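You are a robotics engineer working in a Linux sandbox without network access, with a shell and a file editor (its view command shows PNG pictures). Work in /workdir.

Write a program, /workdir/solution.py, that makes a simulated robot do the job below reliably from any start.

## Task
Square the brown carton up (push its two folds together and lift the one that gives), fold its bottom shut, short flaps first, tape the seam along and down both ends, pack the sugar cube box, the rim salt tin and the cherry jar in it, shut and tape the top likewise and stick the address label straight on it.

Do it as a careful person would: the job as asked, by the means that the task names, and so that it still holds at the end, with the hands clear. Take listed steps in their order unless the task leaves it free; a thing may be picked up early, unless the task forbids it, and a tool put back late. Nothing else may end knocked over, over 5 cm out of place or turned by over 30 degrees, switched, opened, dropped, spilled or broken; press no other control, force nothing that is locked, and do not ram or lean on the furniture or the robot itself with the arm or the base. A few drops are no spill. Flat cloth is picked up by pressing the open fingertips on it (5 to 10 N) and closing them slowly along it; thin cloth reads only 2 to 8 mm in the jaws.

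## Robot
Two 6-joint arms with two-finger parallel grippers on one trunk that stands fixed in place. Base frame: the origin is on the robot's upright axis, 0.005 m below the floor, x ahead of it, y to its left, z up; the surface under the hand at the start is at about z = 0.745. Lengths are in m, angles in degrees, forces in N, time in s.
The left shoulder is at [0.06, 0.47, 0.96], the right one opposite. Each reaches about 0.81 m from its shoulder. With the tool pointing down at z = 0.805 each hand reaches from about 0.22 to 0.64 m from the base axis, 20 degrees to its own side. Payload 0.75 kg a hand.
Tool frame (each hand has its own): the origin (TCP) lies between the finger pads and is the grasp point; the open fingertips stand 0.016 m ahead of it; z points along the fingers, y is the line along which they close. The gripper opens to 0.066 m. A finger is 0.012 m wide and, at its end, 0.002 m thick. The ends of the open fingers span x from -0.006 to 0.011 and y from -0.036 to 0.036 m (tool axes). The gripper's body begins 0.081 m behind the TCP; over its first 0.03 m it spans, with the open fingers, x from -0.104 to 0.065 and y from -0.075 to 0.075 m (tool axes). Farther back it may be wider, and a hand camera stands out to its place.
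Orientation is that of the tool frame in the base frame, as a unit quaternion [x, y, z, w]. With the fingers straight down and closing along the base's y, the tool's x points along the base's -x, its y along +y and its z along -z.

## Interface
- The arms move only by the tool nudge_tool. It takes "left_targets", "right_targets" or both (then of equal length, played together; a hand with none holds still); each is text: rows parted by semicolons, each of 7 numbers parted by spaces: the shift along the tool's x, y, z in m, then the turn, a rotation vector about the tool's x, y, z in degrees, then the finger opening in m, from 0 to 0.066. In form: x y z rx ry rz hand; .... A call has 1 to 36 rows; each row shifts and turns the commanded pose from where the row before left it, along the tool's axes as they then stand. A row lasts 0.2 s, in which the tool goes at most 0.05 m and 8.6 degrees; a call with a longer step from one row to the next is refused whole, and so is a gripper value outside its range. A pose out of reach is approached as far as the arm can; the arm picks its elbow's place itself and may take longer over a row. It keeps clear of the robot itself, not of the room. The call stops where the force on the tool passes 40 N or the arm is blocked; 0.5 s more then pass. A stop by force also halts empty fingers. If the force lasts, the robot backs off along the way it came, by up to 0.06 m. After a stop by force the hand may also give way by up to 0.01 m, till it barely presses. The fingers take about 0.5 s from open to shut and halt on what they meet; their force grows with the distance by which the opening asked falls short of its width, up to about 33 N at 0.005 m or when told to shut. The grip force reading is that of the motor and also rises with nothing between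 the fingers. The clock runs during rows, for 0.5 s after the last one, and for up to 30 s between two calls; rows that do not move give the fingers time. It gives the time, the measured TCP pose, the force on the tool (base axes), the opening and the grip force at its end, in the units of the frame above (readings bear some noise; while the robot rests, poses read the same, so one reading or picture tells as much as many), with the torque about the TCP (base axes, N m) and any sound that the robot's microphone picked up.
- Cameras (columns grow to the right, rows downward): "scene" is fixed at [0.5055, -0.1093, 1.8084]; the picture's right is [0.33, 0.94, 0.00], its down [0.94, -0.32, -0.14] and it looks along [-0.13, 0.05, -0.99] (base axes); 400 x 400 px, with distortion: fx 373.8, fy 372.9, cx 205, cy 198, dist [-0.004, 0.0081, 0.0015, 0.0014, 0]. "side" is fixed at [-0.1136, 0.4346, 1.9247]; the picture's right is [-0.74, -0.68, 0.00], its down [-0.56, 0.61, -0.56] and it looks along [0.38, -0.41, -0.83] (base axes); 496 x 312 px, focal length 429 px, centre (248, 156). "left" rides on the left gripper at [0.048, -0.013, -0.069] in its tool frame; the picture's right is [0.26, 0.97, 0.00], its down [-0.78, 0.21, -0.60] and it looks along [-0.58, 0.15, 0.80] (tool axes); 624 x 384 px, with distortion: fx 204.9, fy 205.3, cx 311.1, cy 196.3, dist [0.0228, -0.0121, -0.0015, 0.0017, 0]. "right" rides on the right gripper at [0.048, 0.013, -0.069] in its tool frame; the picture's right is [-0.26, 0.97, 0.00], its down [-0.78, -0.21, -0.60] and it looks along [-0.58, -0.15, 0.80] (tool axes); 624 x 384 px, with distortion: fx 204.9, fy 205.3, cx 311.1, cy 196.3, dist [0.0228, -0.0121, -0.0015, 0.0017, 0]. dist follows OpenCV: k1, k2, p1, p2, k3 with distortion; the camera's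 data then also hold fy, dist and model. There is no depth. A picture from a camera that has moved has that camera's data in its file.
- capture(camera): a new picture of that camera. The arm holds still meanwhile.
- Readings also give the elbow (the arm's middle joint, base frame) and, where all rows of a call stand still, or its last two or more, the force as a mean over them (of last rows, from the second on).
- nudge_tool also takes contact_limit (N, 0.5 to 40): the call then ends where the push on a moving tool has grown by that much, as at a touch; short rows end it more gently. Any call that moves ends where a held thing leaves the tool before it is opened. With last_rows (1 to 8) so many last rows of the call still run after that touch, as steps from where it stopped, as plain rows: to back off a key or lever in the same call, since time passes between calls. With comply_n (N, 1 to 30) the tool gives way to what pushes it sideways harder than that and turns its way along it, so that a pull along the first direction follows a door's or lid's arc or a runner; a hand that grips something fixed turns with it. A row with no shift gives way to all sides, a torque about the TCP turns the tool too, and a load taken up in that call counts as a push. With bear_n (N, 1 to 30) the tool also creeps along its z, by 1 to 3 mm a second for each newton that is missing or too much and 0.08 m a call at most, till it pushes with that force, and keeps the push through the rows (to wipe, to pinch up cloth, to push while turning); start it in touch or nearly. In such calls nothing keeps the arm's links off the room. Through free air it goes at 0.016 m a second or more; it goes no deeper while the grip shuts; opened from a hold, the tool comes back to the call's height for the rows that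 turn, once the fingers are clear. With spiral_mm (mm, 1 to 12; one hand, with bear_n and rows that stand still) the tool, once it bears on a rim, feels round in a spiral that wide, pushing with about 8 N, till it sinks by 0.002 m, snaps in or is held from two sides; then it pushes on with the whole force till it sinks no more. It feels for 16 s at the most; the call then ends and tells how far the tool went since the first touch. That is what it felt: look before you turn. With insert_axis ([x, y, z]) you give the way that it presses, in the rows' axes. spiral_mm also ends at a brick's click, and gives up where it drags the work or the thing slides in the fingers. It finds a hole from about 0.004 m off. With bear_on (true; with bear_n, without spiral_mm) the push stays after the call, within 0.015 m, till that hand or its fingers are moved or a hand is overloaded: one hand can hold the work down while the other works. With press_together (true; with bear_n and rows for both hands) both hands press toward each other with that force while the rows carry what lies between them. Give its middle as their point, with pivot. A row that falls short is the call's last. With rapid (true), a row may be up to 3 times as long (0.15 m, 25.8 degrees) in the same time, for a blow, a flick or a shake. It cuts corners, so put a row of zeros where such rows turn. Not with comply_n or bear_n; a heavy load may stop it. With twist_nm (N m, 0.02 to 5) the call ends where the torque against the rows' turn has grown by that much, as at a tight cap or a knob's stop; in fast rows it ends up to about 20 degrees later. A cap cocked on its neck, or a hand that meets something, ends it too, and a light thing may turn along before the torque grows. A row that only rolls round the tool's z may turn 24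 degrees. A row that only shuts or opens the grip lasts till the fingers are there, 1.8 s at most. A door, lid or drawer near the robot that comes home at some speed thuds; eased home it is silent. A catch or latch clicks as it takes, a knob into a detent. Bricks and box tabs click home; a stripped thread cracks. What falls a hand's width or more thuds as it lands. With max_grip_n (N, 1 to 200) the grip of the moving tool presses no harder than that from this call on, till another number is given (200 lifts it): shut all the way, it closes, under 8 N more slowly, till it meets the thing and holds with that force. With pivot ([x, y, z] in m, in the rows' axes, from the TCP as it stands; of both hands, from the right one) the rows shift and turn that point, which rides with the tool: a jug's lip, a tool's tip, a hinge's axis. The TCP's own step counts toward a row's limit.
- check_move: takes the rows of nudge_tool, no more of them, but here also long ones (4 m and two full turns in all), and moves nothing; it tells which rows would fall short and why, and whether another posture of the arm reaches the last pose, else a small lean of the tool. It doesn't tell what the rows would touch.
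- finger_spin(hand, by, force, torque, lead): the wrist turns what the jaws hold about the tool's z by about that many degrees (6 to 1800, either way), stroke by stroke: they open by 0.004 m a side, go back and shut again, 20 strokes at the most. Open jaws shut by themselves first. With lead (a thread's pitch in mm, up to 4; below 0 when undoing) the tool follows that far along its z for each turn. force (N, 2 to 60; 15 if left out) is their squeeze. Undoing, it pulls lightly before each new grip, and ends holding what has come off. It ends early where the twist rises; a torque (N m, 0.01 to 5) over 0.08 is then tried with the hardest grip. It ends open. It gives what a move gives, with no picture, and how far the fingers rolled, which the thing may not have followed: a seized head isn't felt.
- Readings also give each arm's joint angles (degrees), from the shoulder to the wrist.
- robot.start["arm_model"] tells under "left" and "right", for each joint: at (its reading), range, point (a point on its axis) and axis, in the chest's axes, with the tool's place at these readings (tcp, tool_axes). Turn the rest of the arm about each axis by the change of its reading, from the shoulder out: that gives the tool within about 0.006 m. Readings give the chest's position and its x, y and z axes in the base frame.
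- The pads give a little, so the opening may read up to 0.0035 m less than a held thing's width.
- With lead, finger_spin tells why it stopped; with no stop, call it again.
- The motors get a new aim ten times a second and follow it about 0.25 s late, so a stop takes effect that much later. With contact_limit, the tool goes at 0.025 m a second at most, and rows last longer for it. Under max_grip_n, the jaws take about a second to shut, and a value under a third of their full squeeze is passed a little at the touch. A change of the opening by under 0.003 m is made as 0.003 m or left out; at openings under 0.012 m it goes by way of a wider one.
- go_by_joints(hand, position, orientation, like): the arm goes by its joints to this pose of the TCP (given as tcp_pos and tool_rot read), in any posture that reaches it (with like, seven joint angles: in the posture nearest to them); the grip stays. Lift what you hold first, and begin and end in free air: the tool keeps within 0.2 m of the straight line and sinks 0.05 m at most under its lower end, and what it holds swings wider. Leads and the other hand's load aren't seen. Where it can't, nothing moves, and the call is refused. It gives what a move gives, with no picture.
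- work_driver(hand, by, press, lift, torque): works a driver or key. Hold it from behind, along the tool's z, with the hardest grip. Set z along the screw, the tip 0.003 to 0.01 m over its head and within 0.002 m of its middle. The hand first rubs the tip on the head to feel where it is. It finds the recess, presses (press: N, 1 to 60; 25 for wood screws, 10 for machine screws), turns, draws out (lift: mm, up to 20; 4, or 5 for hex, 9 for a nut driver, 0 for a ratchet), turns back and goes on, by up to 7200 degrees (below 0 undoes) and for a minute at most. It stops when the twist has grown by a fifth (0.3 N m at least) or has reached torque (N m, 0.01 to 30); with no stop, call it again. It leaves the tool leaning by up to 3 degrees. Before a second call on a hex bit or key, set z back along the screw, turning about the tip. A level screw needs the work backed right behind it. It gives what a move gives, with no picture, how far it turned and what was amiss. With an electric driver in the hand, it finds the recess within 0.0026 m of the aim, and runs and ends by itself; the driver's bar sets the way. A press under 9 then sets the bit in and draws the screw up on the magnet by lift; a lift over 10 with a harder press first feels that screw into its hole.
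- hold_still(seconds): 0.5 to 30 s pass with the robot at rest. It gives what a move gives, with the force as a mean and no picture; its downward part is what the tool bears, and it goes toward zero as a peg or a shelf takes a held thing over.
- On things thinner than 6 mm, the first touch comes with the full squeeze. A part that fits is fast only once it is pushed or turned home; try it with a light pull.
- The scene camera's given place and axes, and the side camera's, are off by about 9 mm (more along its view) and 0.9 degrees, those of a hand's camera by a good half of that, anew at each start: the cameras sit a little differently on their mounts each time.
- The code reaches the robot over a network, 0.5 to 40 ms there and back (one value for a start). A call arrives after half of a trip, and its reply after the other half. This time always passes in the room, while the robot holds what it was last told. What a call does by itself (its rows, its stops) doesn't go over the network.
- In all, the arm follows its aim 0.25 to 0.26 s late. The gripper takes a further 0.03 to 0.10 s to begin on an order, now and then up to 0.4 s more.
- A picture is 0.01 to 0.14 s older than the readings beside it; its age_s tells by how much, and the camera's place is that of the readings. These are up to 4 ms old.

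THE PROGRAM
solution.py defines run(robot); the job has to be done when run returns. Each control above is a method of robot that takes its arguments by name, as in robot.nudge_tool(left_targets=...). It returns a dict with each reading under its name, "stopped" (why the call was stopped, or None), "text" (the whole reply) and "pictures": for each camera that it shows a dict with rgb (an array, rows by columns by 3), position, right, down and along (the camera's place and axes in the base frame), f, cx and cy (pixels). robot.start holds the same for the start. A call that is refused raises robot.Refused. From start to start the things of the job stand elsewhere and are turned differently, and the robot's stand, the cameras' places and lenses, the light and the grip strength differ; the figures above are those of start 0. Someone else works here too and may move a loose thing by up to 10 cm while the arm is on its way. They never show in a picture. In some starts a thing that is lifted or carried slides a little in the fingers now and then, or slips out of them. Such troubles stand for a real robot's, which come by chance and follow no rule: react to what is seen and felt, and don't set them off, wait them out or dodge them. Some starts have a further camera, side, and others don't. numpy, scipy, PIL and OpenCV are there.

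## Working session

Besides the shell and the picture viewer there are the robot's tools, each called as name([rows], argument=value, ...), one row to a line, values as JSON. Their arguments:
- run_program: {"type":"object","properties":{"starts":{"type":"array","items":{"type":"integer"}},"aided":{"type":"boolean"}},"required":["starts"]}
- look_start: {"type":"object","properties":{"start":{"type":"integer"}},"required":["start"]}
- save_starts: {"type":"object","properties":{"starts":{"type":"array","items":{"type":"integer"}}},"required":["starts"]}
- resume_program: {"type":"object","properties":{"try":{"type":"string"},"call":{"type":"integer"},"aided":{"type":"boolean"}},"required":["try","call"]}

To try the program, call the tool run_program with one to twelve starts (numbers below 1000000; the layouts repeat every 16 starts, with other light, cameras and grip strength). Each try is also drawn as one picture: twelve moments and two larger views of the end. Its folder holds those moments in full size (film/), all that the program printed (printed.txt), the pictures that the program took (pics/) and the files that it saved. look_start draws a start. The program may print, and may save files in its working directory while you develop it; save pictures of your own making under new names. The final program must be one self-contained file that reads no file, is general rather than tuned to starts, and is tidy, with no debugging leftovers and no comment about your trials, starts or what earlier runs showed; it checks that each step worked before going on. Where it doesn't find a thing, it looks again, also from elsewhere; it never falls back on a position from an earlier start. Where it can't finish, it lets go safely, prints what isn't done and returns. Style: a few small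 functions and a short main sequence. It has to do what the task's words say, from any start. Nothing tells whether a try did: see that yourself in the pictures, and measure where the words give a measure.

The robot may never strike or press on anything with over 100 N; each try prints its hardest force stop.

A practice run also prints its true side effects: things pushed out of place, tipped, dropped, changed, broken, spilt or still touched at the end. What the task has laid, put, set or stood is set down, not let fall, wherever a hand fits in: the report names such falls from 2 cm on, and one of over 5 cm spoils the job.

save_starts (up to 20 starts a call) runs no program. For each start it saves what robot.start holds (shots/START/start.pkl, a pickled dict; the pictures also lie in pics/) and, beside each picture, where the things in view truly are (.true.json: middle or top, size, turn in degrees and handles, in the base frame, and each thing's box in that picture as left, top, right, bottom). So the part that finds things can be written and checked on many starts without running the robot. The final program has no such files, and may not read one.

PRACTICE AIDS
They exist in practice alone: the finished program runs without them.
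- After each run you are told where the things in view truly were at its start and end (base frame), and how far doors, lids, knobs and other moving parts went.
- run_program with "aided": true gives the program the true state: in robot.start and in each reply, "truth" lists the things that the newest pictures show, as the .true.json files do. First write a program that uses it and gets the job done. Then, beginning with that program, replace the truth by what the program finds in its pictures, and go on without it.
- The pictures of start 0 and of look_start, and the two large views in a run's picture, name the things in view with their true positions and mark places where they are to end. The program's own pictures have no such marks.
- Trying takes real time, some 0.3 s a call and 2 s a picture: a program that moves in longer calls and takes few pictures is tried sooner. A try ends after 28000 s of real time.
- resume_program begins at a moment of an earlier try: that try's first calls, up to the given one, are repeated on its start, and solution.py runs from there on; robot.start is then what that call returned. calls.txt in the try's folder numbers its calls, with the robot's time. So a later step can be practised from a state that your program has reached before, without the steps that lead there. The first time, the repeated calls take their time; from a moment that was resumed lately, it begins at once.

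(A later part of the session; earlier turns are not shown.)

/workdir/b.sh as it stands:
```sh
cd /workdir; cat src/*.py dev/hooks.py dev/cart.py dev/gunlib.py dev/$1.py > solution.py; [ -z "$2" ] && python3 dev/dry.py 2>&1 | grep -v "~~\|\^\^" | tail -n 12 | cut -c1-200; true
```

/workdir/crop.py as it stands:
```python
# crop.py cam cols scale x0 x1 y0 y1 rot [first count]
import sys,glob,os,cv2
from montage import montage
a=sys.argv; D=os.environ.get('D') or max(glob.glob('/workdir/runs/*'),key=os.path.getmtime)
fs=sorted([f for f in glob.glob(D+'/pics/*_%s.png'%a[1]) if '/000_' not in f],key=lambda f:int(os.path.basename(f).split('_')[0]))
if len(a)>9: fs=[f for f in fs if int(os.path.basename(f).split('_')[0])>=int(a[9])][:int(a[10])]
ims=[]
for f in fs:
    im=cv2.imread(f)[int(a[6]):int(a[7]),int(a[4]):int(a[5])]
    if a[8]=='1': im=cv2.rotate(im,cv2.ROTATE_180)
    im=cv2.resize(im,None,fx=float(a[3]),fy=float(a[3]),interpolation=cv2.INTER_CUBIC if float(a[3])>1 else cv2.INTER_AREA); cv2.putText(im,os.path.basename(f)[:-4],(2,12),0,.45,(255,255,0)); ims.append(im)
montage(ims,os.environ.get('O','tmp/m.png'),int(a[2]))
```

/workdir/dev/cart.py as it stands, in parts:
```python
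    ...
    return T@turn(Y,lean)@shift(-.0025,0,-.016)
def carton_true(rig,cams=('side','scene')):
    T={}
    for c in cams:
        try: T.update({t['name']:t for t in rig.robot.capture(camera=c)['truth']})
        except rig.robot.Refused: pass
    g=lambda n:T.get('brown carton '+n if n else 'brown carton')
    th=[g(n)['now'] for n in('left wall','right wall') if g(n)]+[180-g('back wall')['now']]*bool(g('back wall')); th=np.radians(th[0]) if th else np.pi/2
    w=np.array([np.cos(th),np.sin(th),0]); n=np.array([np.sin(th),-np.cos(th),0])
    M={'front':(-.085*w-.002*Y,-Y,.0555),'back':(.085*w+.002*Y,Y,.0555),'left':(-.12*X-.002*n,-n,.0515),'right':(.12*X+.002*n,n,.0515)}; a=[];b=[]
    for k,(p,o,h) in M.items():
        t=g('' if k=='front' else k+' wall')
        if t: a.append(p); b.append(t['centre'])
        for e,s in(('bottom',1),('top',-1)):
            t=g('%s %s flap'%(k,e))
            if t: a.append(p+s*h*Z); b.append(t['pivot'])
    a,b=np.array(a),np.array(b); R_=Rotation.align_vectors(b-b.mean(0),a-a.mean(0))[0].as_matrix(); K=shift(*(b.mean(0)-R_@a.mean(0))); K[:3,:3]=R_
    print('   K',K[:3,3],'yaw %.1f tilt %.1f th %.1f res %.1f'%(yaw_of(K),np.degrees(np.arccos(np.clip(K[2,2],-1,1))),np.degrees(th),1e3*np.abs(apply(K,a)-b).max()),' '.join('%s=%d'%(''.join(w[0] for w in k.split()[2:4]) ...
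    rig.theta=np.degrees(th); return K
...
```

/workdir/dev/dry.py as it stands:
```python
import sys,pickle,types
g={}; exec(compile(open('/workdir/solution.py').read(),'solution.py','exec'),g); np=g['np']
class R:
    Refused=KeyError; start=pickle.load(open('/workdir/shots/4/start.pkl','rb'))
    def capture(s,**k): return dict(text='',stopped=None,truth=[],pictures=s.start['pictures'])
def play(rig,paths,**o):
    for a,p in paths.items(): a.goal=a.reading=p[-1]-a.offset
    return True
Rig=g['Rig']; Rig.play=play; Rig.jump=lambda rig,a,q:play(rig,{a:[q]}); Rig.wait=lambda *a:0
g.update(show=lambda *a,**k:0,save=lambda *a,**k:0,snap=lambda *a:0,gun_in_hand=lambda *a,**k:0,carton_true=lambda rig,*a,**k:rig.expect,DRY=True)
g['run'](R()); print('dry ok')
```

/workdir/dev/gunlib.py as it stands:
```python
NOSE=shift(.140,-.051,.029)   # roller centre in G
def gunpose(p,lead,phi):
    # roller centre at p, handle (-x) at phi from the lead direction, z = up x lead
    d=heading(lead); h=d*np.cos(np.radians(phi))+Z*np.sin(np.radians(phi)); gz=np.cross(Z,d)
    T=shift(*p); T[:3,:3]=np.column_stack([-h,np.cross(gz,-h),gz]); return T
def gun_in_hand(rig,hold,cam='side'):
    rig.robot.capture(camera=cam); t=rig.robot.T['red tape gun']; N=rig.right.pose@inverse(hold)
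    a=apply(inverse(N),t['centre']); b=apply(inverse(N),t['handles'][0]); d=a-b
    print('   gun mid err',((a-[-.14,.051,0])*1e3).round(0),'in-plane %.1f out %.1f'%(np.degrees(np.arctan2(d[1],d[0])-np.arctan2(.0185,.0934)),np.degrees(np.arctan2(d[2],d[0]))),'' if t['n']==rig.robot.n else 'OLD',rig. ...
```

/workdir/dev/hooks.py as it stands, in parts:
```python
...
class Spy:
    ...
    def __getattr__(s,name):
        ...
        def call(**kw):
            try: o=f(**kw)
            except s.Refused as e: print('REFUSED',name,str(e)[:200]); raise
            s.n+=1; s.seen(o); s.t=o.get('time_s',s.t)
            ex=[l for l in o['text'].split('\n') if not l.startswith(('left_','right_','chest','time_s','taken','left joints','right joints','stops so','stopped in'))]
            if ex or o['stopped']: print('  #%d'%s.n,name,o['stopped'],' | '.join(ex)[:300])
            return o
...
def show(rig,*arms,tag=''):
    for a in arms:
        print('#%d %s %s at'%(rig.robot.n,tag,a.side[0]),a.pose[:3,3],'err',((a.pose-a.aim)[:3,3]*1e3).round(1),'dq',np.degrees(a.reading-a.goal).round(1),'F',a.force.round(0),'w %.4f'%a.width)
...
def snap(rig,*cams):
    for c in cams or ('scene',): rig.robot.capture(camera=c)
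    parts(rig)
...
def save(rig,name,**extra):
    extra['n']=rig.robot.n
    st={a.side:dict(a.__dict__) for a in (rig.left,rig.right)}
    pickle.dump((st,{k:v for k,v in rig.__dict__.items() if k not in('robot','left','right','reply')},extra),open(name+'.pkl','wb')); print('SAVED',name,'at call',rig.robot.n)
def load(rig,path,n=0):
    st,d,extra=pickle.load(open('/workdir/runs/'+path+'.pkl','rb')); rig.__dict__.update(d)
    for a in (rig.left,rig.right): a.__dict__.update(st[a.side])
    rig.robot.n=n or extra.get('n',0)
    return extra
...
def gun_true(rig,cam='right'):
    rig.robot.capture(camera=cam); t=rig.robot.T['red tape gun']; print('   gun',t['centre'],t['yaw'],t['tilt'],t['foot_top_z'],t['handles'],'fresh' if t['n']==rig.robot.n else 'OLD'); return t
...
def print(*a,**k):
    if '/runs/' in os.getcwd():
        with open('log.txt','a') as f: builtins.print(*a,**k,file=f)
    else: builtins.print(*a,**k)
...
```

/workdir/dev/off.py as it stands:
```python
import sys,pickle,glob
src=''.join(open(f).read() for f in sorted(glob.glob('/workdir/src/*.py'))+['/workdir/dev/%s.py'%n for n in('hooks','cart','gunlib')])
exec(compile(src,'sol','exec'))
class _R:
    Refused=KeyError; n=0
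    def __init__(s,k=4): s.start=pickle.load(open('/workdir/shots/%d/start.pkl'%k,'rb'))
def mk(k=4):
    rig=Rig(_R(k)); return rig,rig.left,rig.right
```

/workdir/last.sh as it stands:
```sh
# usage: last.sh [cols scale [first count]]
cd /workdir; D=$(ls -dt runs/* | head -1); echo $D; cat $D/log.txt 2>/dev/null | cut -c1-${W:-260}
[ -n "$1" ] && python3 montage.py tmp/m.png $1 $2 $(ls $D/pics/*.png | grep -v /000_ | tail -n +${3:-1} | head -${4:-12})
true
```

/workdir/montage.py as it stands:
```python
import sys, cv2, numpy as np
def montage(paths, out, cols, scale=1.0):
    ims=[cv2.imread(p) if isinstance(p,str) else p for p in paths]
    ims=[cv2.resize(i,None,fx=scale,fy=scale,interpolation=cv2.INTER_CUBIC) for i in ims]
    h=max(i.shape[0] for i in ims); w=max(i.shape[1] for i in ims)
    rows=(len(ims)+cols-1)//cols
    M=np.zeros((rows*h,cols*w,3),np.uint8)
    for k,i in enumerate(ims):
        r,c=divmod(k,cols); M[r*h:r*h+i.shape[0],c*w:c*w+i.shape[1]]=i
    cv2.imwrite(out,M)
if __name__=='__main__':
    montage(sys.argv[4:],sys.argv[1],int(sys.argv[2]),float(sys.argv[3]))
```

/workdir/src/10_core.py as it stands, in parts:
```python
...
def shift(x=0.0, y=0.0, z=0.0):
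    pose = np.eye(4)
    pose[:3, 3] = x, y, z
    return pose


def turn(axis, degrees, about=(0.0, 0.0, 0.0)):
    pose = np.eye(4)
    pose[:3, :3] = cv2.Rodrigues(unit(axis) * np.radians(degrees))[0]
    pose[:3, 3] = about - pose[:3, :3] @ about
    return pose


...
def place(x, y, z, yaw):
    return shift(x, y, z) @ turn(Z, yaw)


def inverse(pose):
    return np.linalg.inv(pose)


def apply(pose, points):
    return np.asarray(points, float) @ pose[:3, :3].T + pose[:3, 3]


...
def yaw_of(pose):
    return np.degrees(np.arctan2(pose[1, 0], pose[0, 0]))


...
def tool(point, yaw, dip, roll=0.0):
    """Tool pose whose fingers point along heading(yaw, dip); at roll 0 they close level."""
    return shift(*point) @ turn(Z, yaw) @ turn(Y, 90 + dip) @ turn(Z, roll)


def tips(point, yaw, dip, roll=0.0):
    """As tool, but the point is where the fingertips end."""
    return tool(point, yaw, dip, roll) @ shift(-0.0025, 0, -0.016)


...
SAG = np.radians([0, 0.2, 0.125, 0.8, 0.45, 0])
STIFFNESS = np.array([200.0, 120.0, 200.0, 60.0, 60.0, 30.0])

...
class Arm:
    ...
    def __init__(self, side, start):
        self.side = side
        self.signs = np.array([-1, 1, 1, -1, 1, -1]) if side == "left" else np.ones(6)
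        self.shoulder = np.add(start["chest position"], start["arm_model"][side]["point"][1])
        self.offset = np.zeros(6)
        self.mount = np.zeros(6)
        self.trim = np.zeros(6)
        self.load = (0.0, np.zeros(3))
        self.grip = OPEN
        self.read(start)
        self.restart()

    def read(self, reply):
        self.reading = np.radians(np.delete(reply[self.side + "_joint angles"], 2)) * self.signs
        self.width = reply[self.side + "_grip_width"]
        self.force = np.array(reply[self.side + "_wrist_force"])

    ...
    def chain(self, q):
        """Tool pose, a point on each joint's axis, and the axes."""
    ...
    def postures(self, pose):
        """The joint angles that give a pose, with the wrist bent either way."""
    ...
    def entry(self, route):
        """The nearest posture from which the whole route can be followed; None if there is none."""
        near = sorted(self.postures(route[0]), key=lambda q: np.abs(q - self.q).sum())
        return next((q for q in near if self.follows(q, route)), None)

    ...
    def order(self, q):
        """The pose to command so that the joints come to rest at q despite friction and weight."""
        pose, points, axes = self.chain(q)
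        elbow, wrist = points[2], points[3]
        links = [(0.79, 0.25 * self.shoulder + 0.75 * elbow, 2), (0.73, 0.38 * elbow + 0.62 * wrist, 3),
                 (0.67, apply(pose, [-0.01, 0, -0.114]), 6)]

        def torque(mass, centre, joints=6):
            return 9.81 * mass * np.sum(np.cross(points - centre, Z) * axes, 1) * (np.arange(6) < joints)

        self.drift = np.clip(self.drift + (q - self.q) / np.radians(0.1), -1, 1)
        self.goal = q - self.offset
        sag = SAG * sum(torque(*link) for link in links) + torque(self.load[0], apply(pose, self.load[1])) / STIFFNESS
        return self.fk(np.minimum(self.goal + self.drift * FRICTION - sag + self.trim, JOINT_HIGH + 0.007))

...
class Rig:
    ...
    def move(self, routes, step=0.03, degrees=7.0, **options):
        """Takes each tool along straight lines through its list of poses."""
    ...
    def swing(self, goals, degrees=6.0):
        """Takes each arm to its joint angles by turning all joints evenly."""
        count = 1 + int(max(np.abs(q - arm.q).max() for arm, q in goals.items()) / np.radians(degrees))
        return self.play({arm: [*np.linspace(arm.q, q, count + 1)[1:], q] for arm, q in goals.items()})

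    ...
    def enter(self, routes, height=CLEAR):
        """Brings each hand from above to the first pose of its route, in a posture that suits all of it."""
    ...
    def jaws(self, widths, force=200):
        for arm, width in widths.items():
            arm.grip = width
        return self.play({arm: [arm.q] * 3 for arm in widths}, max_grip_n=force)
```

resume_program(try="041_start4", call=224, aided=true)

```text
start 4: the program ran to its end; ended at 316 s after 24 calls; force stops 0; side effects: gift carton back bottom is still touched; gift carton front bottom is still touched; gift gun is still touched; picture: runs/043_start4/film.png
truly, at the start (base frame, m): brown carton middle [0.401, -0.137, 0.744], turned -88.0 degrees; sugar cube box middle [0.337, 0.19, 0.759], turned 132.0 degrees; brown carton inside top [0.352, -0.139, 0.831], turned -88.0 degrees; rim salt tin middle [0.296, 0.061, 0.759], turned 123.0 degrees; cherry jar middle [0.429, 0.044, 0.772], turned 159.0 degrees; address label middle [0.541, 0.134, 0.817], turned -113.0 degrees; brown carton left bottom flap middle [0.305, -0.105, 0.751], turned to 0.0 degrees (shut 90.0, open 0.0); brown carton front bottom flap middle [0.302, -0.14, 0.744], turned to 0.0 degrees (shut 90.0, open 0.0); brown carton left wall middle [0.4, -0.102, 0.751], turned to 2.0 degrees (shut 90.0, open 0.0); brown carton back bottom flap middle [0.307, -0.31, 0.754], turned to 0.0 degrees (shut 90.0, open 0.0); brown carton back wall middle [0.406, -0.307, 0.754], turned to 178.0 degrees (shut 90.0, open 0.0); brown carton left top flap middle [0.495, -0.099, 0.751], turned to 0.0 degrees (shut 90.0, open 0.0); label feeder middle [0.565, 0.123, 0.78], turned -113.0 degrees; brown carton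 front top flap middle [0.5, -0.134, 0.744], turned to 0.0 degrees (shut 90.0, open 0.0); brown carton back top flap middle [0.505, -0.304, 0.754], turned to 0.0 degrees (shut 90.0, open 0.0)
truly, at the end (base frame, m): brown carton middle [0.341, -0.275, 0.884], turned -22.0 degrees; sugar cube box middle [0.337, 0.19, 0.759], turned 132.0 degrees; brown carton inside top [0.374, -0.195, 0.933], turned -22.0 degrees; rim salt tin middle [0.296, 0.061, 0.759], turned 123.0 degrees; cherry jar middle [0.436, 0.049, 0.772], turned 161.0 degrees; address label middle [0.541, 0.134, 0.817], turned -113.0 degrees; brown carton left bottom flap middle [0.3, -0.163, 0.935], turned to 90.0 degrees (shut 90.0, open 0.0); red tape gun middle [0.434, -0.222, 1.097], turned -25.0 degrees; brown carton back bottom flap middle [0.387, -0.153, 0.939], turned to 90.3 degrees (shut 90.0, open 0.0); brown carton front bottom flap middle [0.357, -0.235, 0.939], turned to 90.3 degrees (shut 90.0, open 0.0); brown carton left wall middle [0.26, -0.148, 0.884], turned to 91.2 degrees (shut 90.0, open 0.0); brown carton back wall middle [0.403, -0.113, 0.884], turned to 88.8 degrees (shut 90.0, open 0.0); brown carton right bottom flap middle [0.445, -0.225, 0.935], turned to 90.0 degrees (shut 90.0, open 0.0); brown carton left top flap middle [0.26, -0.148, 0.789], turned to -0.0 degrees (shut 90.0, open 0.0); brown carton back top flap middle [0.404, -0.113, 0.785], turned to -0.1 degrees (shut 90.0, open 0.0); brown carton front top flap middle [0.342, -0.274, 0.785], turned to 2.1 degrees (shut 90.0, open 0.0)
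truly, parts that move: brown carton left bottom flap turns from 90 (shut) to 0 (open) degrees: 0 at the start, 0 to 90 on the way, 90 at the end; brown carton front bottom flap turns from 90 (shut) to 0 (open) degrees: 0 at the start, 0 to 90.3 on the way, 90.3 at the end; brown carton left wall turns from 90 (shut) to 0 (open) degrees: 2 at the start, 2 to 91.3 on the way, 91.2 at the end; brown carton back bottom flap turns from 90 (shut) to 0 (open) degrees: 0 at the start, 0 to 90.3 on the way, 90.3 at the end; brown carton back wall turns from 90 (shut) to 0 (open) degrees: 178 at the start, 88.7 to 178 on the way, 88.8 at the end; brown carton left top flap turns from 90 (shut) to 0 (open) degrees: 0 at the start, 0 to 0 on the way, -0 at the end; brown carton front top flap turns from 90 (shut) to 0 (open) degrees: 0 at the start, 0 to 2.1 on the way, 2.1 at the end; brown carton back top flap turns from 90 (shut) to 0 (open) degrees: 0 at the start, -0.1 to 0 on the way, -0.1 at the end
```

```bash
cd /workdir && sed -i 's/tail -n 12/tail -n ${N:-4}/' b.sh; W=100 ./last.sh; python3 crop.py side 6 1.6 170 330 110 230 0
```

```text
runs/043_start4
   K [ 0.372 -0.194  0.884] yaw -22.4 tilt 0.1 th 91.3 res 0.8 BB=90 FB=90 LB=90 RB=90 BT=0 FT=2 LT=
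#229 [ 0.135 -0.001  0.006] F [15.  9. -3.] L [ 0.  0. 14.]
   K [ 0.372 -0.194  0.884] yaw -22.3 tilt 0.1 th 91.3 res 0.7 BB=90 FB=90 LB=90 RB=90 BT=0 FT=2 LT=
#231 [ 0.133 -0.002  0.008] F [22. 12.  1.] L [-1. -1. 15.]
   K [ 0.372 -0.194  0.884] yaw -22.3 tilt 0.1 th 91.3 res 0.7 BB=90 FB=90 LB=90 RB=90 BT=0 FT=2 LT=
#233 [ 0.128 -0.003  0.007] F [23. 11.  2.] L [ 1.  0. 14.]
   K [ 0.372 -0.194  0.884] yaw -22.3 tilt 0.1 th 91.3 res 0.7 BB=90 FB=90 LB=90 RB=90 BT=0 FT=2 LT=
#235 [ 0.127 -0.003  0.022] F [  1.  -1. -13.] L [-0. -0. 14.]
   K [ 0.372 -0.194  0.884] yaw -22.3 tilt 0.1 th 91.3 res 0.7 BB=90 FB=90 LB=90 RB=90 BT=0 FT=2 LT=
#237 [ 0.126 -0.002  0.045] F [-14. -13. -14.] L [ 0.  0. 14.]
   K [ 0.372 -0.194  0.884] yaw -22.3 tilt 0.1 th 91.3 res 0.7 BB=90 FB=90 LB=90 RB=90 BT=0 FT=2 LT=
#239 [ 0.126 -0.002  0.056] F [-14. -13. -14.] L [ 0.  0. 14.]
   K [ 0.372 -0.194  0.884] yaw -22.3 tilt 0.0 th 91.2 res 0.7 BB=90 FB=90 LB=90 RB=90 BT=0 FT=2 LT=
#241 [0.12  0.001 0.07 ] F [ 9.  5. -5.] L [-1.  1. 14.]
  #242 nudge_tool None heard: rip
   K [ 0.372 -0.194  0.884] yaw -22.3 tilt 0.1 th 91.2 res 0.7 BB=90 FB=90 LB=90 RB=90 BT=0 FT=2 LT=
#243 [0.103 0.005 0.07 ] F [15.  9. 13.] L [-0. -0. 14.]
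  #244 nudge_tool None heard: rip
   K [ 0.372 -0.194  0.884] yaw -22.3 tilt 0.1 th 91.2 res 0.7 BB=90 FB=90 LB=90 RB=90 BT=0 FT=2 LT=
#245 [0.065 0.005 0.07 ] F [12.  8. 11.] L [ 0.  0. 14.]
  #246 nudge_tool None heard: rip
   K [ 0.372 -0.194  0.884] yaw -22.3 tilt 0.1 th 91.2 res 0.7 BB=90 FB=90 LB=90 RB=90 BT=0 FT=2 LT=
#247 [0.025 0.005 0.07 ] F [11.  7. 11.] L [-1.  0. 13.]
   gun mid err [-0. -0.  2.] in-plane -1.1 out 2.2  [0.1, 0.3, 0.17]
SAVED half at call 248
```

View /workdir/tmp/m.png

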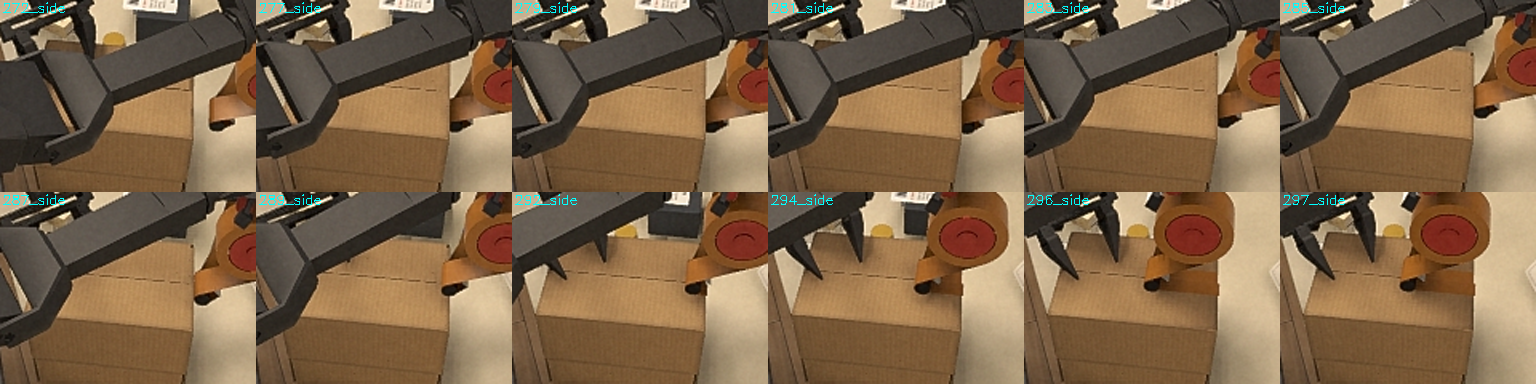

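```bash
cd /workdir && cat > tmp/t.py <<'E'
exec(open('/workdir/dev/off.py').read())
rig,L,R=mk()
LOG=[]
for f in glob.glob('runs/*/servo.pkl'): LOG+=pickle.load(open(f,'rb'))
def grav(a,q):
    pose, points, axes = a.chain(q); elbow, wrist = points[2], points[3]
    links = [(0.79, 0.25 * a.shoulder + 0.75 * elbow, 2), (0.73, 0.38 * elbow + 0.62 * wrist, 3),(0.67, apply(pose, [-0.01, 0, -0.114]), 6)]
    return sum(9.81 * m * np.sum(np.cross(points - c, Z) * axes, 1) * (np.arange(6) < j) for m,c,j in links)
for side,a in (('right',R),('left',L)):
    D=np.array([q-r for s,q,r,t in LOG if s==side]); T=np.array([t for s,q,r,t in LOG if s==side]); G=np.array([grav(a,r) for s,q,r,t in LOG if s==side])
    for j in range(6):
        d=D[:,j]+SAG[j]*G[:,j]
        print(side,j,np.polyfit(d,-T[:,j],1),np.degrees(d).round(1),-T[:,j].round(1))
E
python3 tmp/t.py
```

```text
right 0 [162.938   0.552] [0.4 0.6 0.6 0.6 0.4 0.4 0.2 0.2 0.6 0.4] [ 2.3  4.   4.7  1.  -0.6 -1.   1.3  2.5  2.   2.4]
right 1 [49.438 -0.804] [-2.2 -2.2 -2.1 -1.7  0.5  0.3 -2.1 -0.6 -0.4 -0.4] [-3.1 -2.  -1.7 -6.  -3.6 -3.6 -4.7  2.7  2.1  2.3]
right 2 [408.099  -2.6  ] [ 0.9  1.2  1.1 -0.4 -0.5 -0.3  0.1  1.2  0.9  1. ] [ 2.   4.6  5.  -4.  -6.8 -6.7 -1.1  6.4  5.8  5.6]
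right 3 [89.282  0.028] [ 0.4  0.6  0.7  0.5  0.7  0.7  0.2  0.2 -0.6 -0.2] [ 0.3  0.3  0.4  1.7  1.8  1.6  0.7 -0.6 -0.6 -0.4]
right 4 [-453.848    2.087] [-0.2 -0.2 -0.2  0.5  0.6  0.4 -0.3 -0.2  0.   0. ] [ 3.4  4.9  5.2  0.1 -3.7 -3.9  1.3  3.7  3.1  3. ]
right 5 [11.102  0.044] [ 0.4  0.8  1.1  1.7  1.3  1.2 -0.1 -0.9 -0.  -0.2] [ 0.2  0.3  0.3  0.3  0.3  0.3 -0.  -0.  -0.  -0.1]
left 0 [1.514e+15 7.867e+11] [-0. -0. -0. -0. -0. -0. -0. -0. -0. -0. -0. -0. -0.] [-0.  -0.7  0.2 -0.2  0.7 -0.7  0.1 -0.1 -0.2  0.5  0.2 -0.3  0.6]
left 1 [188.103  -0.26 ] [2.3 2.6 3.  3.  3.  3.  3.  3.  3.  3.  3.  3.  3. ] [ 7.   9.   9.6  9.8 10.3  9.9  9.2  9.6  9.5  9.7  9.8  9.8  9.1]
left 2 [43.234  5.598] [0.7 0.9 1.  1.  1.  1.  1.  1.  1.  1.  1.  1.  1. ] [5.7 7.2 6.3 6.3 6.8 6.6 6.1 6.3 6.2 6.1 6.5 6.5 5.9]
left 3 [8.258 0.068] [-0.3 -0.6  0.2  0.2  0.2  0.2  0.3  0.3  0.3  0.3  0.3  0.3  0.3] [ 0.  -0.   0.1  0.1  0.2  0.   0.1  0.1  0.1  0.1  0.1  0.1  0.2]
left 4 [76.356  1.529] [0.4 0.6 0.6 0.6 0.6 0.6 0.6 0.6 0.6 0.6 0.6 0.6 0.6] [2.1 2.7 2.3 2.2 2.4 2.4 2.1 2.2 2.2 2.1 2.4 2.4 2.1]
left 5 [-2.099 -0.035] [ 0.5  0.8 -0.2 -0.2 -0.2 -0.2 -0.2 -0.3 -0.3 -0.3 -0.3 -0.3 -0.3] [-0.1 -0.1 -0.  -0.  -0.1 -0.  -0.  -0.  -0.  -0.  -0.   0.  -0. ]
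```

```bash
cd /workdir && python3 - <<'E'
import re
s=open('dev/cart.py').read()
s=s.replace("def carton_true(rig,cams=('side','scene')):","def carton_true(rig,cams=('side','scene'),quiet=False):").replace("    print('   K',K[:3,3]","    if not quiet: print('   K',K[:3,3]")
open('dev/cart.py','w').write(s)
E
cat >> dev/gunlib.py <<'E'
def tape_state(rig,hold,tag='',cams=('side',)):
    R=rig.right; t=[l for l in rig.reply['text'].split('\n') if 'heard' in l]; F=R.force; dq=np.degrees(R.reading-R.goal).round(1)
    k=carton_true(rig,cams,True); N=inverse(k)@R.pose@inverse(hold)
    print('#%d'%rig.robot.n,tag,N[:3,3],'w %.4f'%R.width,dq,'K',k[:2,3],'%.0f'%yaw_of(k),'tilt %.0f'%np.degrees(np.arccos(min(abs(k[2,2]),1))),*t); return k
E
sed -i "s/'stops so','stopped in'/'stops so','stopped in','heard: rip','heard: snap'/" dev/hooks.py
cat > dev/e24.py <<'E'
def run(robot):
    rig=Rig(Spy(robot)); L,R=rig.left,rig.right
    x=load(rig,'041_start4/ready'); K=rig.expect=x['K']; hold=x['hold']
    g=lambda x,z,phi: K@gunpose([x,0,z],180,phi)@hold
    rig.move({L:[shift(z=-.018)@L.aim]},step=.005)
    P=[[(x,.008,100)] for x in (.116,.106,.096,.086)]+[[(.086,.03,100)],[(.086,.056,100)],[(.10,.066,98),(.10,.055,95)],[(.05,.055,88)]]
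    for p in P:
        rig.move({R:[g(*a) for a in p]},step=.005,degrees=3); tape_state(rig,hold,p[-1])
    gun_in_hand(rig,hold); save(rig,'half',K=K,hold=hold)
E
sh b.sh e24
```

```text
#224 (0.086, 0.056, 100) [0.086 0.    0.056] w 0.0218 [0. 0. 0. 0. 0. 0.] K [ 0.372 -0.194] -22 tilt 0
#224 (0.1, 0.055, 95) [ 0.1   -0.     0.055] w 0.0218 [0. 0. 0. 0. 0. 0.] K [ 0.372 -0.194] -22 tilt 0
#224 (0.05, 0.055, 88) [ 0.05  -0.     0.055] w 0.0218 [0. 0. 0. 0. 0. 0.] K [ 0.372 -0.194] -22 tilt 0
dry ok
```

resume_program(try="041_start4", call=224, aided=true)

```text
start 4: the program ran to its end; ended at 311 s after 18 calls; force stops 0; side effects: gift carton back bottom is still touched; gift carton front bottom is still touched; gift gun is still touched; picture: runs/044_start4/film.png
truly, at the start (base frame, m): brown carton middle [0.401, -0.137, 0.744], turned -88.0 degrees; sugar cube box middle [0.337, 0.19, 0.759], turned 132.0 degrees; brown carton inside top [0.352, -0.139, 0.831], turned -88.0 degrees; rim salt tin middle [0.296, 0.061, 0.759], turned 123.0 degrees; cherry jar middle [0.429, 0.044, 0.772], turned 159.0 degrees; address label middle [0.541, 0.134, 0.817], turned -113.0 degrees; brown carton left bottom flap middle [0.305, -0.105, 0.751], turned to 0.0 degrees (shut 90.0, open 0.0); brown carton front bottom flap middle [0.302, -0.14, 0.744], turned to 0.0 degrees (shut 90.0, open 0.0); brown carton left wall middle [0.4, -0.102, 0.751], turned to 2.0 degrees (shut 90.0, open 0.0); brown carton back bottom flap middle [0.307, -0.31, 0.754], turned to 0.0 degrees (shut 90.0, open 0.0); brown carton back wall middle [0.406, -0.307, 0.754], turned to 178.0 degrees (shut 90.0, open 0.0); brown carton left top flap middle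 [0.495, -0.099, 0.751], turned to 0.0 degrees (shut 90.0, open 0.0); label feeder middle [0.565, 0.123, 0.78], turned -113.0 degrees; brown carton front top flap middle [0.5, -0.134, 0.744], turned to 0.0 degrees (shut 90.0, open 0.0); brown carton back top flap middle [0.505, -0.304, 0.754], turned to 0.0 degrees (shut 90.0, open 0.0)
truly, at the end (base frame, m): brown carton middle [0.301, -0.263, 0.884], turned -24.0 degrees; sugar cube box middle [0.337, 0.19, 0.759], turned 132.0 degrees; brown carton inside top [0.335, -0.184, 0.933], turned -24.0 degrees; rim salt tin middle [0.296, 0.061, 0.759], turned 123.0 degrees; cherry jar middle [0.436, 0.049, 0.772], turned 161.0 degrees; address label middle [0.541, 0.134, 0.817], turned -113.0 degrees; brown carton back bottom flap middle [0.349, -0.142, 0.939], turned to 90.3 degrees (shut 90.0, open 0.0); brown carton left bottom flap middle [0.262, -0.15, 0.936], turned to 90.0 degrees (shut 90.0, open 0.0); brown carton front bottom flap middle [0.318, -0.224, 0.939], turned to 90.3 degrees (shut 90.0, open 0.0); red tape gun middle [0.477, -0.242, 1.083], turned -27.0 degrees; brown carton back wall middle [0.367, -0.102, 0.884], turned to 88.8 degrees (shut 90.0, open 0.0); brown carton right bottom flap middle [0.405, -0.215, 0.936], turned to 90.0 degrees (shut 90.0, open 0.0); brown carton left wall middle [0.222, -0.134, 0.884], turned to 91.2 degrees (shut 90.0, open 0.0); brown carton right wall middle [0.445, -0.231, 0.884], turned to 91.2 degrees (shut 90.0, open 0.0); brown carton back top flap middle [0.367, -0.102, 0.785], turned to 0.0 degrees (shut 90.0, open 0.0); brown carton left top flap middle [0.222, -0.134, 0.789], turned to -0.0 degrees (shut 90.0, open 0.0)
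truly, parts that move: brown carton left bottom flap turns from 90 (shut) to 0 (open) degrees: 0 at the start, 0 to 90 on the way, 90 at the end; brown carton front bottom flap turns from 90 (shut) to 0 (open) degrees: 0 at the start, 0 to 90.3 on the way, 90.3 at the end; brown carton left wall turns from 90 (shut) to 0 (open) degrees: 2 at the start, 2 to 91.3 on the way, 91.2 at the end; brown carton back bottom flap turns from 90 (shut) to 0 (open) degrees: 0 at the start, 0 to 90.3 on the way, 90.3 at the end; brown carton back wall turns from 90 (shut) to 0 (open) degrees: 178 at the start, 88.7 to 178 on the way, 88.8 at the end; brown carton left top flap turns from 90 (shut) to 0 (open) degrees: 0 at the start, 0 to 0 on the way, -0 at the end; brown carton front top flap turns from 90 (shut) to 0 (open) degrees: 0 at the start, 0 to 2.1 on the way, 1.9 at the end; brown carton back top flap turns from 90 (shut) to 0 (open) degrees: 0 at the start, -0.1 to 0 on the way, 0 at the end
```

```bash
cd /workdir && W=170 ./last.sh
```

```text
runs/044_start4
#227 (0.116, 0.008, 100) [ 0.125 -0.003  0.006] w 0.0226 [-0.4  0.2 -0.3 -0.4 -0.2 -1.4] K [ 0.372 -0.194] -22 tilt 0
#229 (0.106, 0.008, 100) [ 0.118 -0.003  0.006] w 0.0229 [-0.5  0.1 -0.1 -0.4 -0.7 -1.6] K [ 0.372 -0.194] -22 tilt 0 heard: rip
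#231 (0.096, 0.008, 100) [ 0.115 -0.002  0.006] w 0.0237 [-0.6  0.1 -0.4 -0.4 -0.8 -1.8] K [ 0.369 -0.193] -22 tilt 0
#233 (0.086, 0.008, 100) [ 0.115 -0.003  0.007] w 0.0233 [-0.8  0.3 -0.7 -0.7 -0.5 -1.7] K [ 0.361 -0.19 ] -22 tilt 0
#235 (0.086, 0.03, 100) [ 0.115 -0.004  0.028] w 0.0237 [-0.6  0.3 -0.7 -0.9 -0.1 -1.5] K [ 0.358 -0.189] -23 tilt 0
#237 (0.086, 0.056, 100) [ 0.115 -0.003  0.055] w 0.0233 [-0.5  0.1 -0.6 -1.  -0.3 -1.3] K [ 0.358 -0.189] -23 tilt 0 heard: rip, rip
#239 (0.1, 0.055, 95) [ 0.124 -0.001  0.055] w 0.0226 [-0.3  0.3 -0.7 -0.6 -0.1 -0.6] K [ 0.357 -0.189] -23 tilt 0
#241 (0.05, 0.055, 88) [0.11  0.001 0.054] w 0.0241 [-1.   0.2 -0.4 -0.9 -0.5 -2.4] K [ 0.334 -0.183] -24 tilt 0
   gun mid err [-0.  6. -0.] in-plane 7.4 out -0.3  [-0.23, -0.71, 0.15]
SAVED half at call 242
```

```bash
cd /workdir && python3 - <<'E'
s=open('src/10_core.py').read()
s=s.replace("STIFFNESS = np.array([200.0, 120.0, 200.0, 60.0, 60.0, 30.0])","STIFFNESS = np.array([160.0, 230.0, 400.0, 72.0, 110.0, 20.0])")
s=s.replace("        self.load = (0.0, np.zeros(3))\n","        self.load = (0.0, np.zeros(3))\n        self.push = np.zeros(3)\n")
s=s.replace("""        sag = SAG * sum(torque(*link) for link in links) + torque(self.load[0], apply(pose, self.load[1])) / STIFFNESS
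""","""        strain = torque(self.load[0], apply(pose, self.load[1])) - np.cross(axes, pose[:3, 3] - points) @ self.push
        sag = SAG * sum(torque(*link) for link in links) + strain / STIFFNESS
""")
open('src/10_core.py','w').write(s)
E
cat > dev/e25.py <<'E'
def run(robot):
    rig=Rig(Spy(robot)); L,R=rig.left,rig.right
    x=load(rig,'041_start4/ready'); K=rig.expect=x['K']; hold=x['hold']; R.load=(.42,apply(inverse(hold),[-.13,.05,0]))
    def g(x,z,phi,fx=0,fz=0):
        N=gunpose([x,0,z],180,phi); F=np.array([fx,0,fz]); P=(N@hold)[:3,3]
        return K@shift(*(F*.002))@turn(Y,14*np.cross(N[:3,3]-P,F)[1],P)@N@hold
    def go(*p):
        rig.move({R:[g(*a) for a in p]},step=.005,degrees=2.5); return tape_state(rig,hold,p[-1])
    def bear(f):
        for s in (.5,1): L.push=-Z*f*s; rig.move({L:[L.aim]})
        show(rig,L)
    W,H=.1365,.0705
    go((W,.005,110)); bear(16)
    go((W,.005,110,-3.5)); go((W,.005,110,-5.5)); go((W,.03,110,-5.5)); go((W,.056,110,-5.5)); go((W-.003,.066,105,-3,-2)); go((.121,H,95,0,-2),(.12,H,85,0,-8)); go((.07,H,80,0,-8))
    save(rig,'half',K=K,hold=hold)
    L.push=0*Z; side=K@tips([-.02,.056,.058],-50,40); L.grip=.01
    rig.move({L:[shift(z=.025)@L.aim,shift(z=.02)@side,side]},step=.01); bear(18)
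    go((-.03,H,80,0,-8)); go((-.118,H,80,0,-8)); save(rig,'edge',K=K,hold=hold); go((-.12,H,75),(-.126,H,45),(-W,.064,30),(-W,.052,30)); go((-W,.052,30,5.5)); go((-W,.025,30,5.5)); go((-W,0,30,5.5)); go((-W,0,30))
    go((-W-.02,-.005,45)); go((-W-.045,0,60)); go((-W-.05,.1,70)); gun_in_hand(rig,hold)
    L.push=0*Z; rig.move({L:[shift(z=.05)@side]})
    rig.move({R:[g(0,.15,80)]}); save(rig,'taped',K=K,hold=hold)
    G=place(.472,-.561,.742,12); T=G@tips([-.030,-.019,.012],0,58,180)
    rig.swing({R:R.entry([shift(z=.3)@T,T])},4); rig.move({R:[shift(z=.07)@T]}); rig.move({R:[T]},step=.006); R.load=(0,0*Z); rig.jaws({R:.045}); rig.move({R:[shift(z=.1)@T]}); gun_true(rig,'side')
    save(rig,'back',K=K)
    rig.enter({R:[K@tool([.27,0,.2],0,90)]}); snap(rig,'right'); rig.enter({R:[K@tool([-.25,0,.15],30,30)]}); snap(rig,'right')
E
sh b.sh e25
```

```text
    rig.move({R:[g(*a) for a in p]},step=.005,degrees=2.5); return tape_state(rig,hold,p[-1])
  File "solution.py", line 306, in move
    raise Failed("the %s arm does not reach" % arm.side)
Failed: the right arm does not reach
```

```bash
cd /workdir && cat > tmp/t.py <<'E'
exec(open('/workdir/dev/off.py').read())
rig,L,R=mk(); x=load(rig,'041_start4/ready'); K=x['K']; hold=x['hold']
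g=lambda x,z,phi: K@gunpose([x,0,z],180,phi)@hold
for a in [(.137,0,110),(.12,.07,80),(0,.07,80),(-.12,.07,80),(-.12,.07,65),(-.137,.07,50),(-.137,.06,40),(-.137,.06,30),(-.137,0,30),(-.18,0,60),(-.18,.1,70)]:
    print(a,g(*a)[:3,3],apply(g(*a),[0,0,-.2]),[np.degrees(q).round() for q in R.postures(g(*a))][:1])
E
python3 tmp/t.py
```

```text
(0.137, 0, 110) [ 0.588 -0.275  1.045] [ 0.587 -0.413  1.189] [array([  6.,  38.,  46.,  44.,  90., -52.])]
(0.12, 0.07, 80) [ 0.486 -0.233  1.14 ] [ 0.412 -0.342  1.291] [array([ 20.,   3.,  80.,  25.,  64., -56.])]
(0, 0.07, 80) [ 0.375 -0.187  1.14 ] [ 0.301 -0.296  1.291] [array([ 36., -11.,  97.,  16.,  56., -40.])]
(-0.12, 0.07, 80) [ 0.264 -0.141  1.14 ] [ 0.19  -0.25   1.291] [array([ 59., -19., 104.,  -3.,  54., -11.])]
(-0.12, 0.07, 65) [ 0.219 -0.123  1.134] [ 0.11  -0.217  1.272] [array([ 79., -19., 107., -32.,  57.,  11.])]
(-0.137, 0.07, 50) [ 0.162 -0.1    1.115] [ 0.022 -0.181  1.232] [array([ 97., -12., 109., -54.,  68.,  29.])]
(-0.137, 0.06, 40) [ 0.137 -0.089  1.086] [-0.02  -0.164  1.185] [array([105.,  -6., 112., -63.,  73.,  37.])]
(-0.137, 0.06, 30) [ 0.116 -0.081  1.063] [-0.055 -0.149  1.14 ] [array([110.,   1., 112., -70.,  80.,  42.])]
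(-0.137, 0, 30) [ 0.116 -0.081  1.003] [-0.055 -0.149  1.08 ] [array([110.,   7., 118., -72.,  76.,  53.])]
(-0.18, 0, 60) [ 0.149 -0.094  1.059] [ 0.03  -0.184  1.191] [array([ 96., -12., 116., -50.,  58.,  38.])]
(-0.18, 0.1, 70) [ 0.178 -0.106  1.167] [ 0.081 -0.205  1.311] [array([ 85., -17.,  98., -29.,  66.,  15.])]
```

```bash
cd /workdir && sed -i 's/,110/,102/g; s/.066,105/.066,100/' dev/e25.py && sh b.sh e25
```

```text
    rig.swing({R:R.entry([shift(z=.3)@T,T])},4); rig.move({R:[shift(z=.07)@T]}); rig.move({R:[T]},step=.006); R.load=(0,0*Z); rig.jaws({R:.045}); rig.move({R:[shift(z=.1)@T]}); gun_true(rig,'side')
  File "solution.py", line 432, in gun_true
    rig.robot.capture(camera=cam); t=rig.robot.T['red tape gun']; print('   gun',t['centre'],t['yaw'],t['tilt'],t['foot_top_z'],t['handles'],'fresh' if t['n']==rig.robot.n else 'OLD'); return t
KeyError: 'red tape gun'
```

```bash
cd /workdir && sed -i 's/g.update(show=/g.update(gun_true=lambda *a:0,tape_state=lambda rig,*a:rig.expect,show=/' dev/dry.py && sh b.sh e25
```

```text
    rig.enter({R:[K@tool([.27,0,.2],0,90)]}); snap(rig,'right'); rig.enter({R:[K@tool([-.25,0,.15],30,30)]}); snap(rig,'right')
  File "solution.py", line 322, in enter
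    raise Failed("the %s arm does not reach" % arm.side)
Failed: the right arm does not reach
```

```bash
cd /workdir && sed -i 's/K@tool(\[-.25,0,.15\],30,30)/K@tool([-.2,0,.12],0,80,180)/' dev/e25.py && sh b.sh e25
```

```text
    rig.enter({R:[K@tool([.27,0,.2],0,90)]}); snap(rig,'right'); rig.enter({R:[K@tool([-.2,0,.12],0,80,180)]}); snap(rig,'right')
  File "solution.py", line 322, in enter
    raise Failed("the %s arm does not reach" % arm.side)
Failed: the right arm does not reach
```

```bash
cd /workdir && sed -i 's/K@tool(\[.27,0,.2\],0,90)/K@tool([.22,0,.10],0,85)/' dev/e25.py && sh b.sh e25
```

```text
dry ok
```

resume_program(try="041_start4", call=224, aided=true)

```text
start 4: the program ran to its end; ended at 394 s after 60 calls; force stops 0; side effects: none; picture: runs/045_start4/film.png
truly, at the start (base frame, m): brown carton middle [0.401, -0.137, 0.744], turned -88.0 degrees; sugar cube box middle [0.337, 0.19, 0.759], turned 132.0 degrees; brown carton inside top [0.352, -0.139, 0.831], turned -88.0 degrees; rim salt tin middle [0.296, 0.061, 0.759], turned 123.0 degrees; cherry jar middle [0.429, 0.044, 0.772], turned 159.0 degrees; address label middle [0.541, 0.134, 0.817], turned -113.0 degrees; brown carton left bottom flap middle [0.305, -0.105, 0.751], turned to 0.0 degrees (shut 90.0, open 0.0); brown carton front bottom flap middle [0.302, -0.14, 0.744], turned to 0.0 degrees (shut 90.0, open 0.0); brown carton left wall middle [0.4, -0.102, 0.751], turned to 2.0 degrees (shut 90.0, open 0.0); brown carton back bottom flap middle [0.307, -0.31, 0.754], turned to 0.0 degrees (shut 90.0, open 0.0); brown carton back wall middle [0.406, -0.307, 0.754], turned to 178.0 degrees (shut 90.0, open 0.0); brown carton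 left top flap middle [0.495, -0.099, 0.751], turned to 0.0 degrees (shut 90.0, open 0.0); label feeder middle [0.565, 0.123, 0.78], turned -113.0 degrees; brown carton front top flap middle [0.5, -0.134, 0.744], turned to 0.0 degrees (shut 90.0, open 0.0); brown carton back top flap middle [0.505, -0.304, 0.754], turned to 0.0 degrees (shut 90.0, open 0.0)
truly, at the end (base frame, m): brown carton middle [0.288, -0.241, 0.884], turned -21.0 degrees; sugar cube box middle [0.337, 0.19, 0.759], turned 132.0 degrees; brown carton inside top [0.32, -0.16, 0.933], turned -21.0 degrees; rim salt tin middle [0.296, 0.061, 0.759], turned 123.0 degrees; cherry jar middle [0.436, 0.049, 0.772], turned 161.0 degrees; address label middle [0.541, 0.134, 0.817], turned -113.0 degrees; brown carton back bottom flap middle [0.333, -0.118, 0.939], turned to 89.9 degrees (shut 90.0, open 0.0); brown carton left bottom flap middle [0.246, -0.13, 0.936], turned to 89.7 degrees (shut 90.0, open 0.0); brown carton right bottom flap middle [0.391, -0.189, 0.936], turned to 89.7 degrees (shut 90.0, open 0.0); brown carton left wall middle [0.205, -0.115, 0.884], turned to 91.0 degrees (shut 90.0, open 0.0); brown carton front bottom flap middle [0.304, -0.201, 0.94], turned to 89.9 degrees (shut 90.0, open 0.0); brown carton back wall middle [0.349, -0.078, 0.884], turned to 89.0 degrees (shut 90.0, open 0.0); brown carton right wall middle [0.432, -0.204, 0.884], turned to 91.0 degrees (shut 90.0, open 0.0); brown carton left top flap middle [0.205, -0.115, 0.789], turned to 0.4 degrees (shut 90.0, open 0.0); brown carton back top flap middle [0.348, -0.08, 0.785], turned to 2.1 degrees (shut 90.0, open 0.0); brown carton front top flap middle [0.288, -0.242, 0.785], turned to -0.8 degrees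 (shut 90.0, open 0.0)
truly, parts that move: brown carton left bottom flap turns from 90 (shut) to 0 (open) degrees: 0 at the start, 0 to 90 on the way, 89.7 at the end; brown carton front bottom flap turns from 90 (shut) to 0 (open) degrees: 0 at the start, 0 to 90.3 on the way, 89.9 at the end; brown carton left wall turns from 90 (shut) to 0 (open) degrees: 2 at the start, 2 to 91.3 on the way, 91 at the end; brown carton back bottom flap turns from 90 (shut) to 0 (open) degrees: 0 at the start, 0 to 90.3 on the way, 89.9 at the end; brown carton back wall turns from 90 (shut) to 0 (open) degrees: 178 at the start, 88.7 to 178 on the way, 89 at the end; brown carton left top flap turns from 90 (shut) to 0 (open) degrees: 0 at the start, 0 to 0.4 on the way, 0.4 at the end; brown carton front top flap turns from 90 (shut) to 0 (open) degrees: 0 at the start, -3.3 to 2.1 on the way, -0.8 at the end; brown carton back top flap turns from 90 (shut) to 0 (open) degrees: 0 at the start, -0.1 to 4.6 on the way, 2.1 at the end
```

```bash
cd /workdir && W=170 ./last.sh; python3 crop.py side 7 1.1 130 330 80 240 0;  O=tmp/m2.png python3 crop.py right 2 1 0 624 0 384 0
```

```text
runs/045_start4
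#226 (0.1365, 0.005, 102) [0.137 0.001 0.006] w 0.0218 [ 0.1  0.2 -0.5 -0.1  0.1  0.2] K [ 0.373 -0.194] -22 tilt 0
#228  l at [ 0.31  -0.161  0.958] err [-2.  -2.5 10.8] dq [-0.2 -0.7 -0.  -0.2 -0.6  0.4] F [-3. 10. 20.] w 0.0659
#230 (0.1365, 0.005, 102, -3.5) [ 0.117 -0.003  0.016] w 0.0233 [-0.5 -0.2 -0.3 -0.6 -0.4 -1.8] K [ 0.372 -0.194] -22 tilt 0 heard: rip
#232 (0.1365, 0.005, 102, -5.5) [ 0.107 -0.001  0.022] w 0.0252 [-0.7  0.2 -1.1 -0.9 -0.3 -2.6] K [ 0.37  -0.196] -23 tilt 0
#234 (0.1365, 0.03, 102, -5.5) [ 0.107 -0.001  0.046] w 0.0252 [-0.7  0.3 -1.1 -1.1 -0.3 -2.4] K [ 0.37  -0.196] -23 tilt 0
#236 (0.1365, 0.056, 102, -5.5) [0.101 0.002 0.078] w 0.0252 [-0.7 -0.3 -0.6 -0.5 -0.4 -1. ] K [ 0.37  -0.196] -23 tilt 0 heard: rip
#238 (0.1335, 0.066, 100, -3, -2) [0.117 0.005 0.069] w 0.0229 [-0.2  0.3 -0.8  0.1 -0.  -0.3] K [ 0.37  -0.196] -23 tilt 0
#240 (0.12, 0.0705, 85, 0, -8) [0.133 0.004 0.053] w 0.0218 [-0.1  0.3 -0.3 -0.3 -0.3 -0.6] K [ 0.37  -0.196] -23 tilt 0
#242 (0.07, 0.0705, 80, 0, -8) [0.109 0.    0.054] w 0.0241 [-1.5  0.3 -0.4 -1.6 -1.  -4.6] K [ 0.365 -0.197] -25 tilt 1 heard: rip
SAVED half at call 242
#245  l at [ 0.372 -0.124  0.959] err [0.4 0.4 4.9] dq [ 0.1 -0.5  0.3 -0.7 -0.4  0.7] F [ 5. -4. 23.] w 0.0104
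#247 (-0.03, 0.0705, 80, 0, -8) [ 0.036 -0.006  0.061] w 0.0218 [ 0.1 -0.3 -0.4 -0.4 -0.5  0.3] K [ 0.318 -0.161] -21 tilt 0 heard: snap
#249 (-0.118, 0.0705, 80, 0, -8) [-0.053 -0.007  0.057] w 0.0218 [-0.  -0.1 -0.3 -0.4 -0.  -0.2] K [ 0.318 -0.161] -21 tilt 0
SAVED edge at call 249
#252 (-0.1365, 0.052, 30) [-0.069 -0.004  0.062] w 0.0218 [-0.2  0.  -0.3 -1.1  0.  -2.4] K [ 0.318 -0.161] -21 tilt 0
#254 (-0.1365, 0.052, 30, 5.5) [-0.046 -0.008  0.076] w 0.0218 [-0.1  0.7 -0.6 -0.   0.3 -0.1] K [ 0.318 -0.161] -21 tilt 0
#256 (-0.1365, 0.025, 30, 5.5) [-0.041 -0.006  0.059] w 0.0222 [-0.1  0.2 -0.2 -1.1  0.3 -2.3] K [ 0.318 -0.161] -21 tilt 0
#258 (-0.1365, 0, 30, 5.5) [-0.042 -0.003  0.036] w 0.0233 [-0.1  0.3 -0.3 -1.5  0.4 -2.4] K [ 0.318 -0.161] -21 tilt 0
#260 (-0.1365, 0, 30) [-0.074 -0.013  0.003] w 0.0226 [-0.2 -0.3 -0.3 -0.1  0.2  0.4] K [ 0.32  -0.156] -21 tilt 0
#262 (-0.1565, -0.005, 45) [-0.095 -0.01  -0.004] w 0.0222 [-0.2  0.1 -0.4 -0.1 -0.1  0.4] K [ 0.32  -0.156] -21 tilt 0
#264 (-0.1815, 0, 60) [-0.12  -0.009  0.002] w 0.0218 [ 0.1 -0.1 -0.2 -0.4 -0.1  1. ] K [ 0.32  -0.156] -21 tilt 0
#266 (-0.1865, 0.1, 70) [-0.124 -0.011  0.102] w 0.0218 [-0.2 -0.1 -0.2  0.2 -0.3  0. ] K [ 0.32  -0.156] -21 tilt 0
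   gun mid err [-3.  2. 31.] in-plane 0.4 out 34.3  [0.53, -0.08, 0.08]
SAVED taped at call 269
   gun [0.489, -0.562, 0.771] 16.0 0 [0.742, 0.8] [[0.403, -0.604, 0.771]] fresh
SAVED back at call 276
   carton [0.288, -0.241, 0.884] -21.0 90 BBF=89 BTF=2 BW=89 FBF=89 FTF=0 LBF=89 LW=91 RBF=89 RW=91
   carton [0.288, -0.241, 0.884] -21.0 90 BBF=89 BTF=2 BW=89 FBF=89 FTF=0 LBF=89 LTF=0 LW=91 RBF=89 RW=91
```

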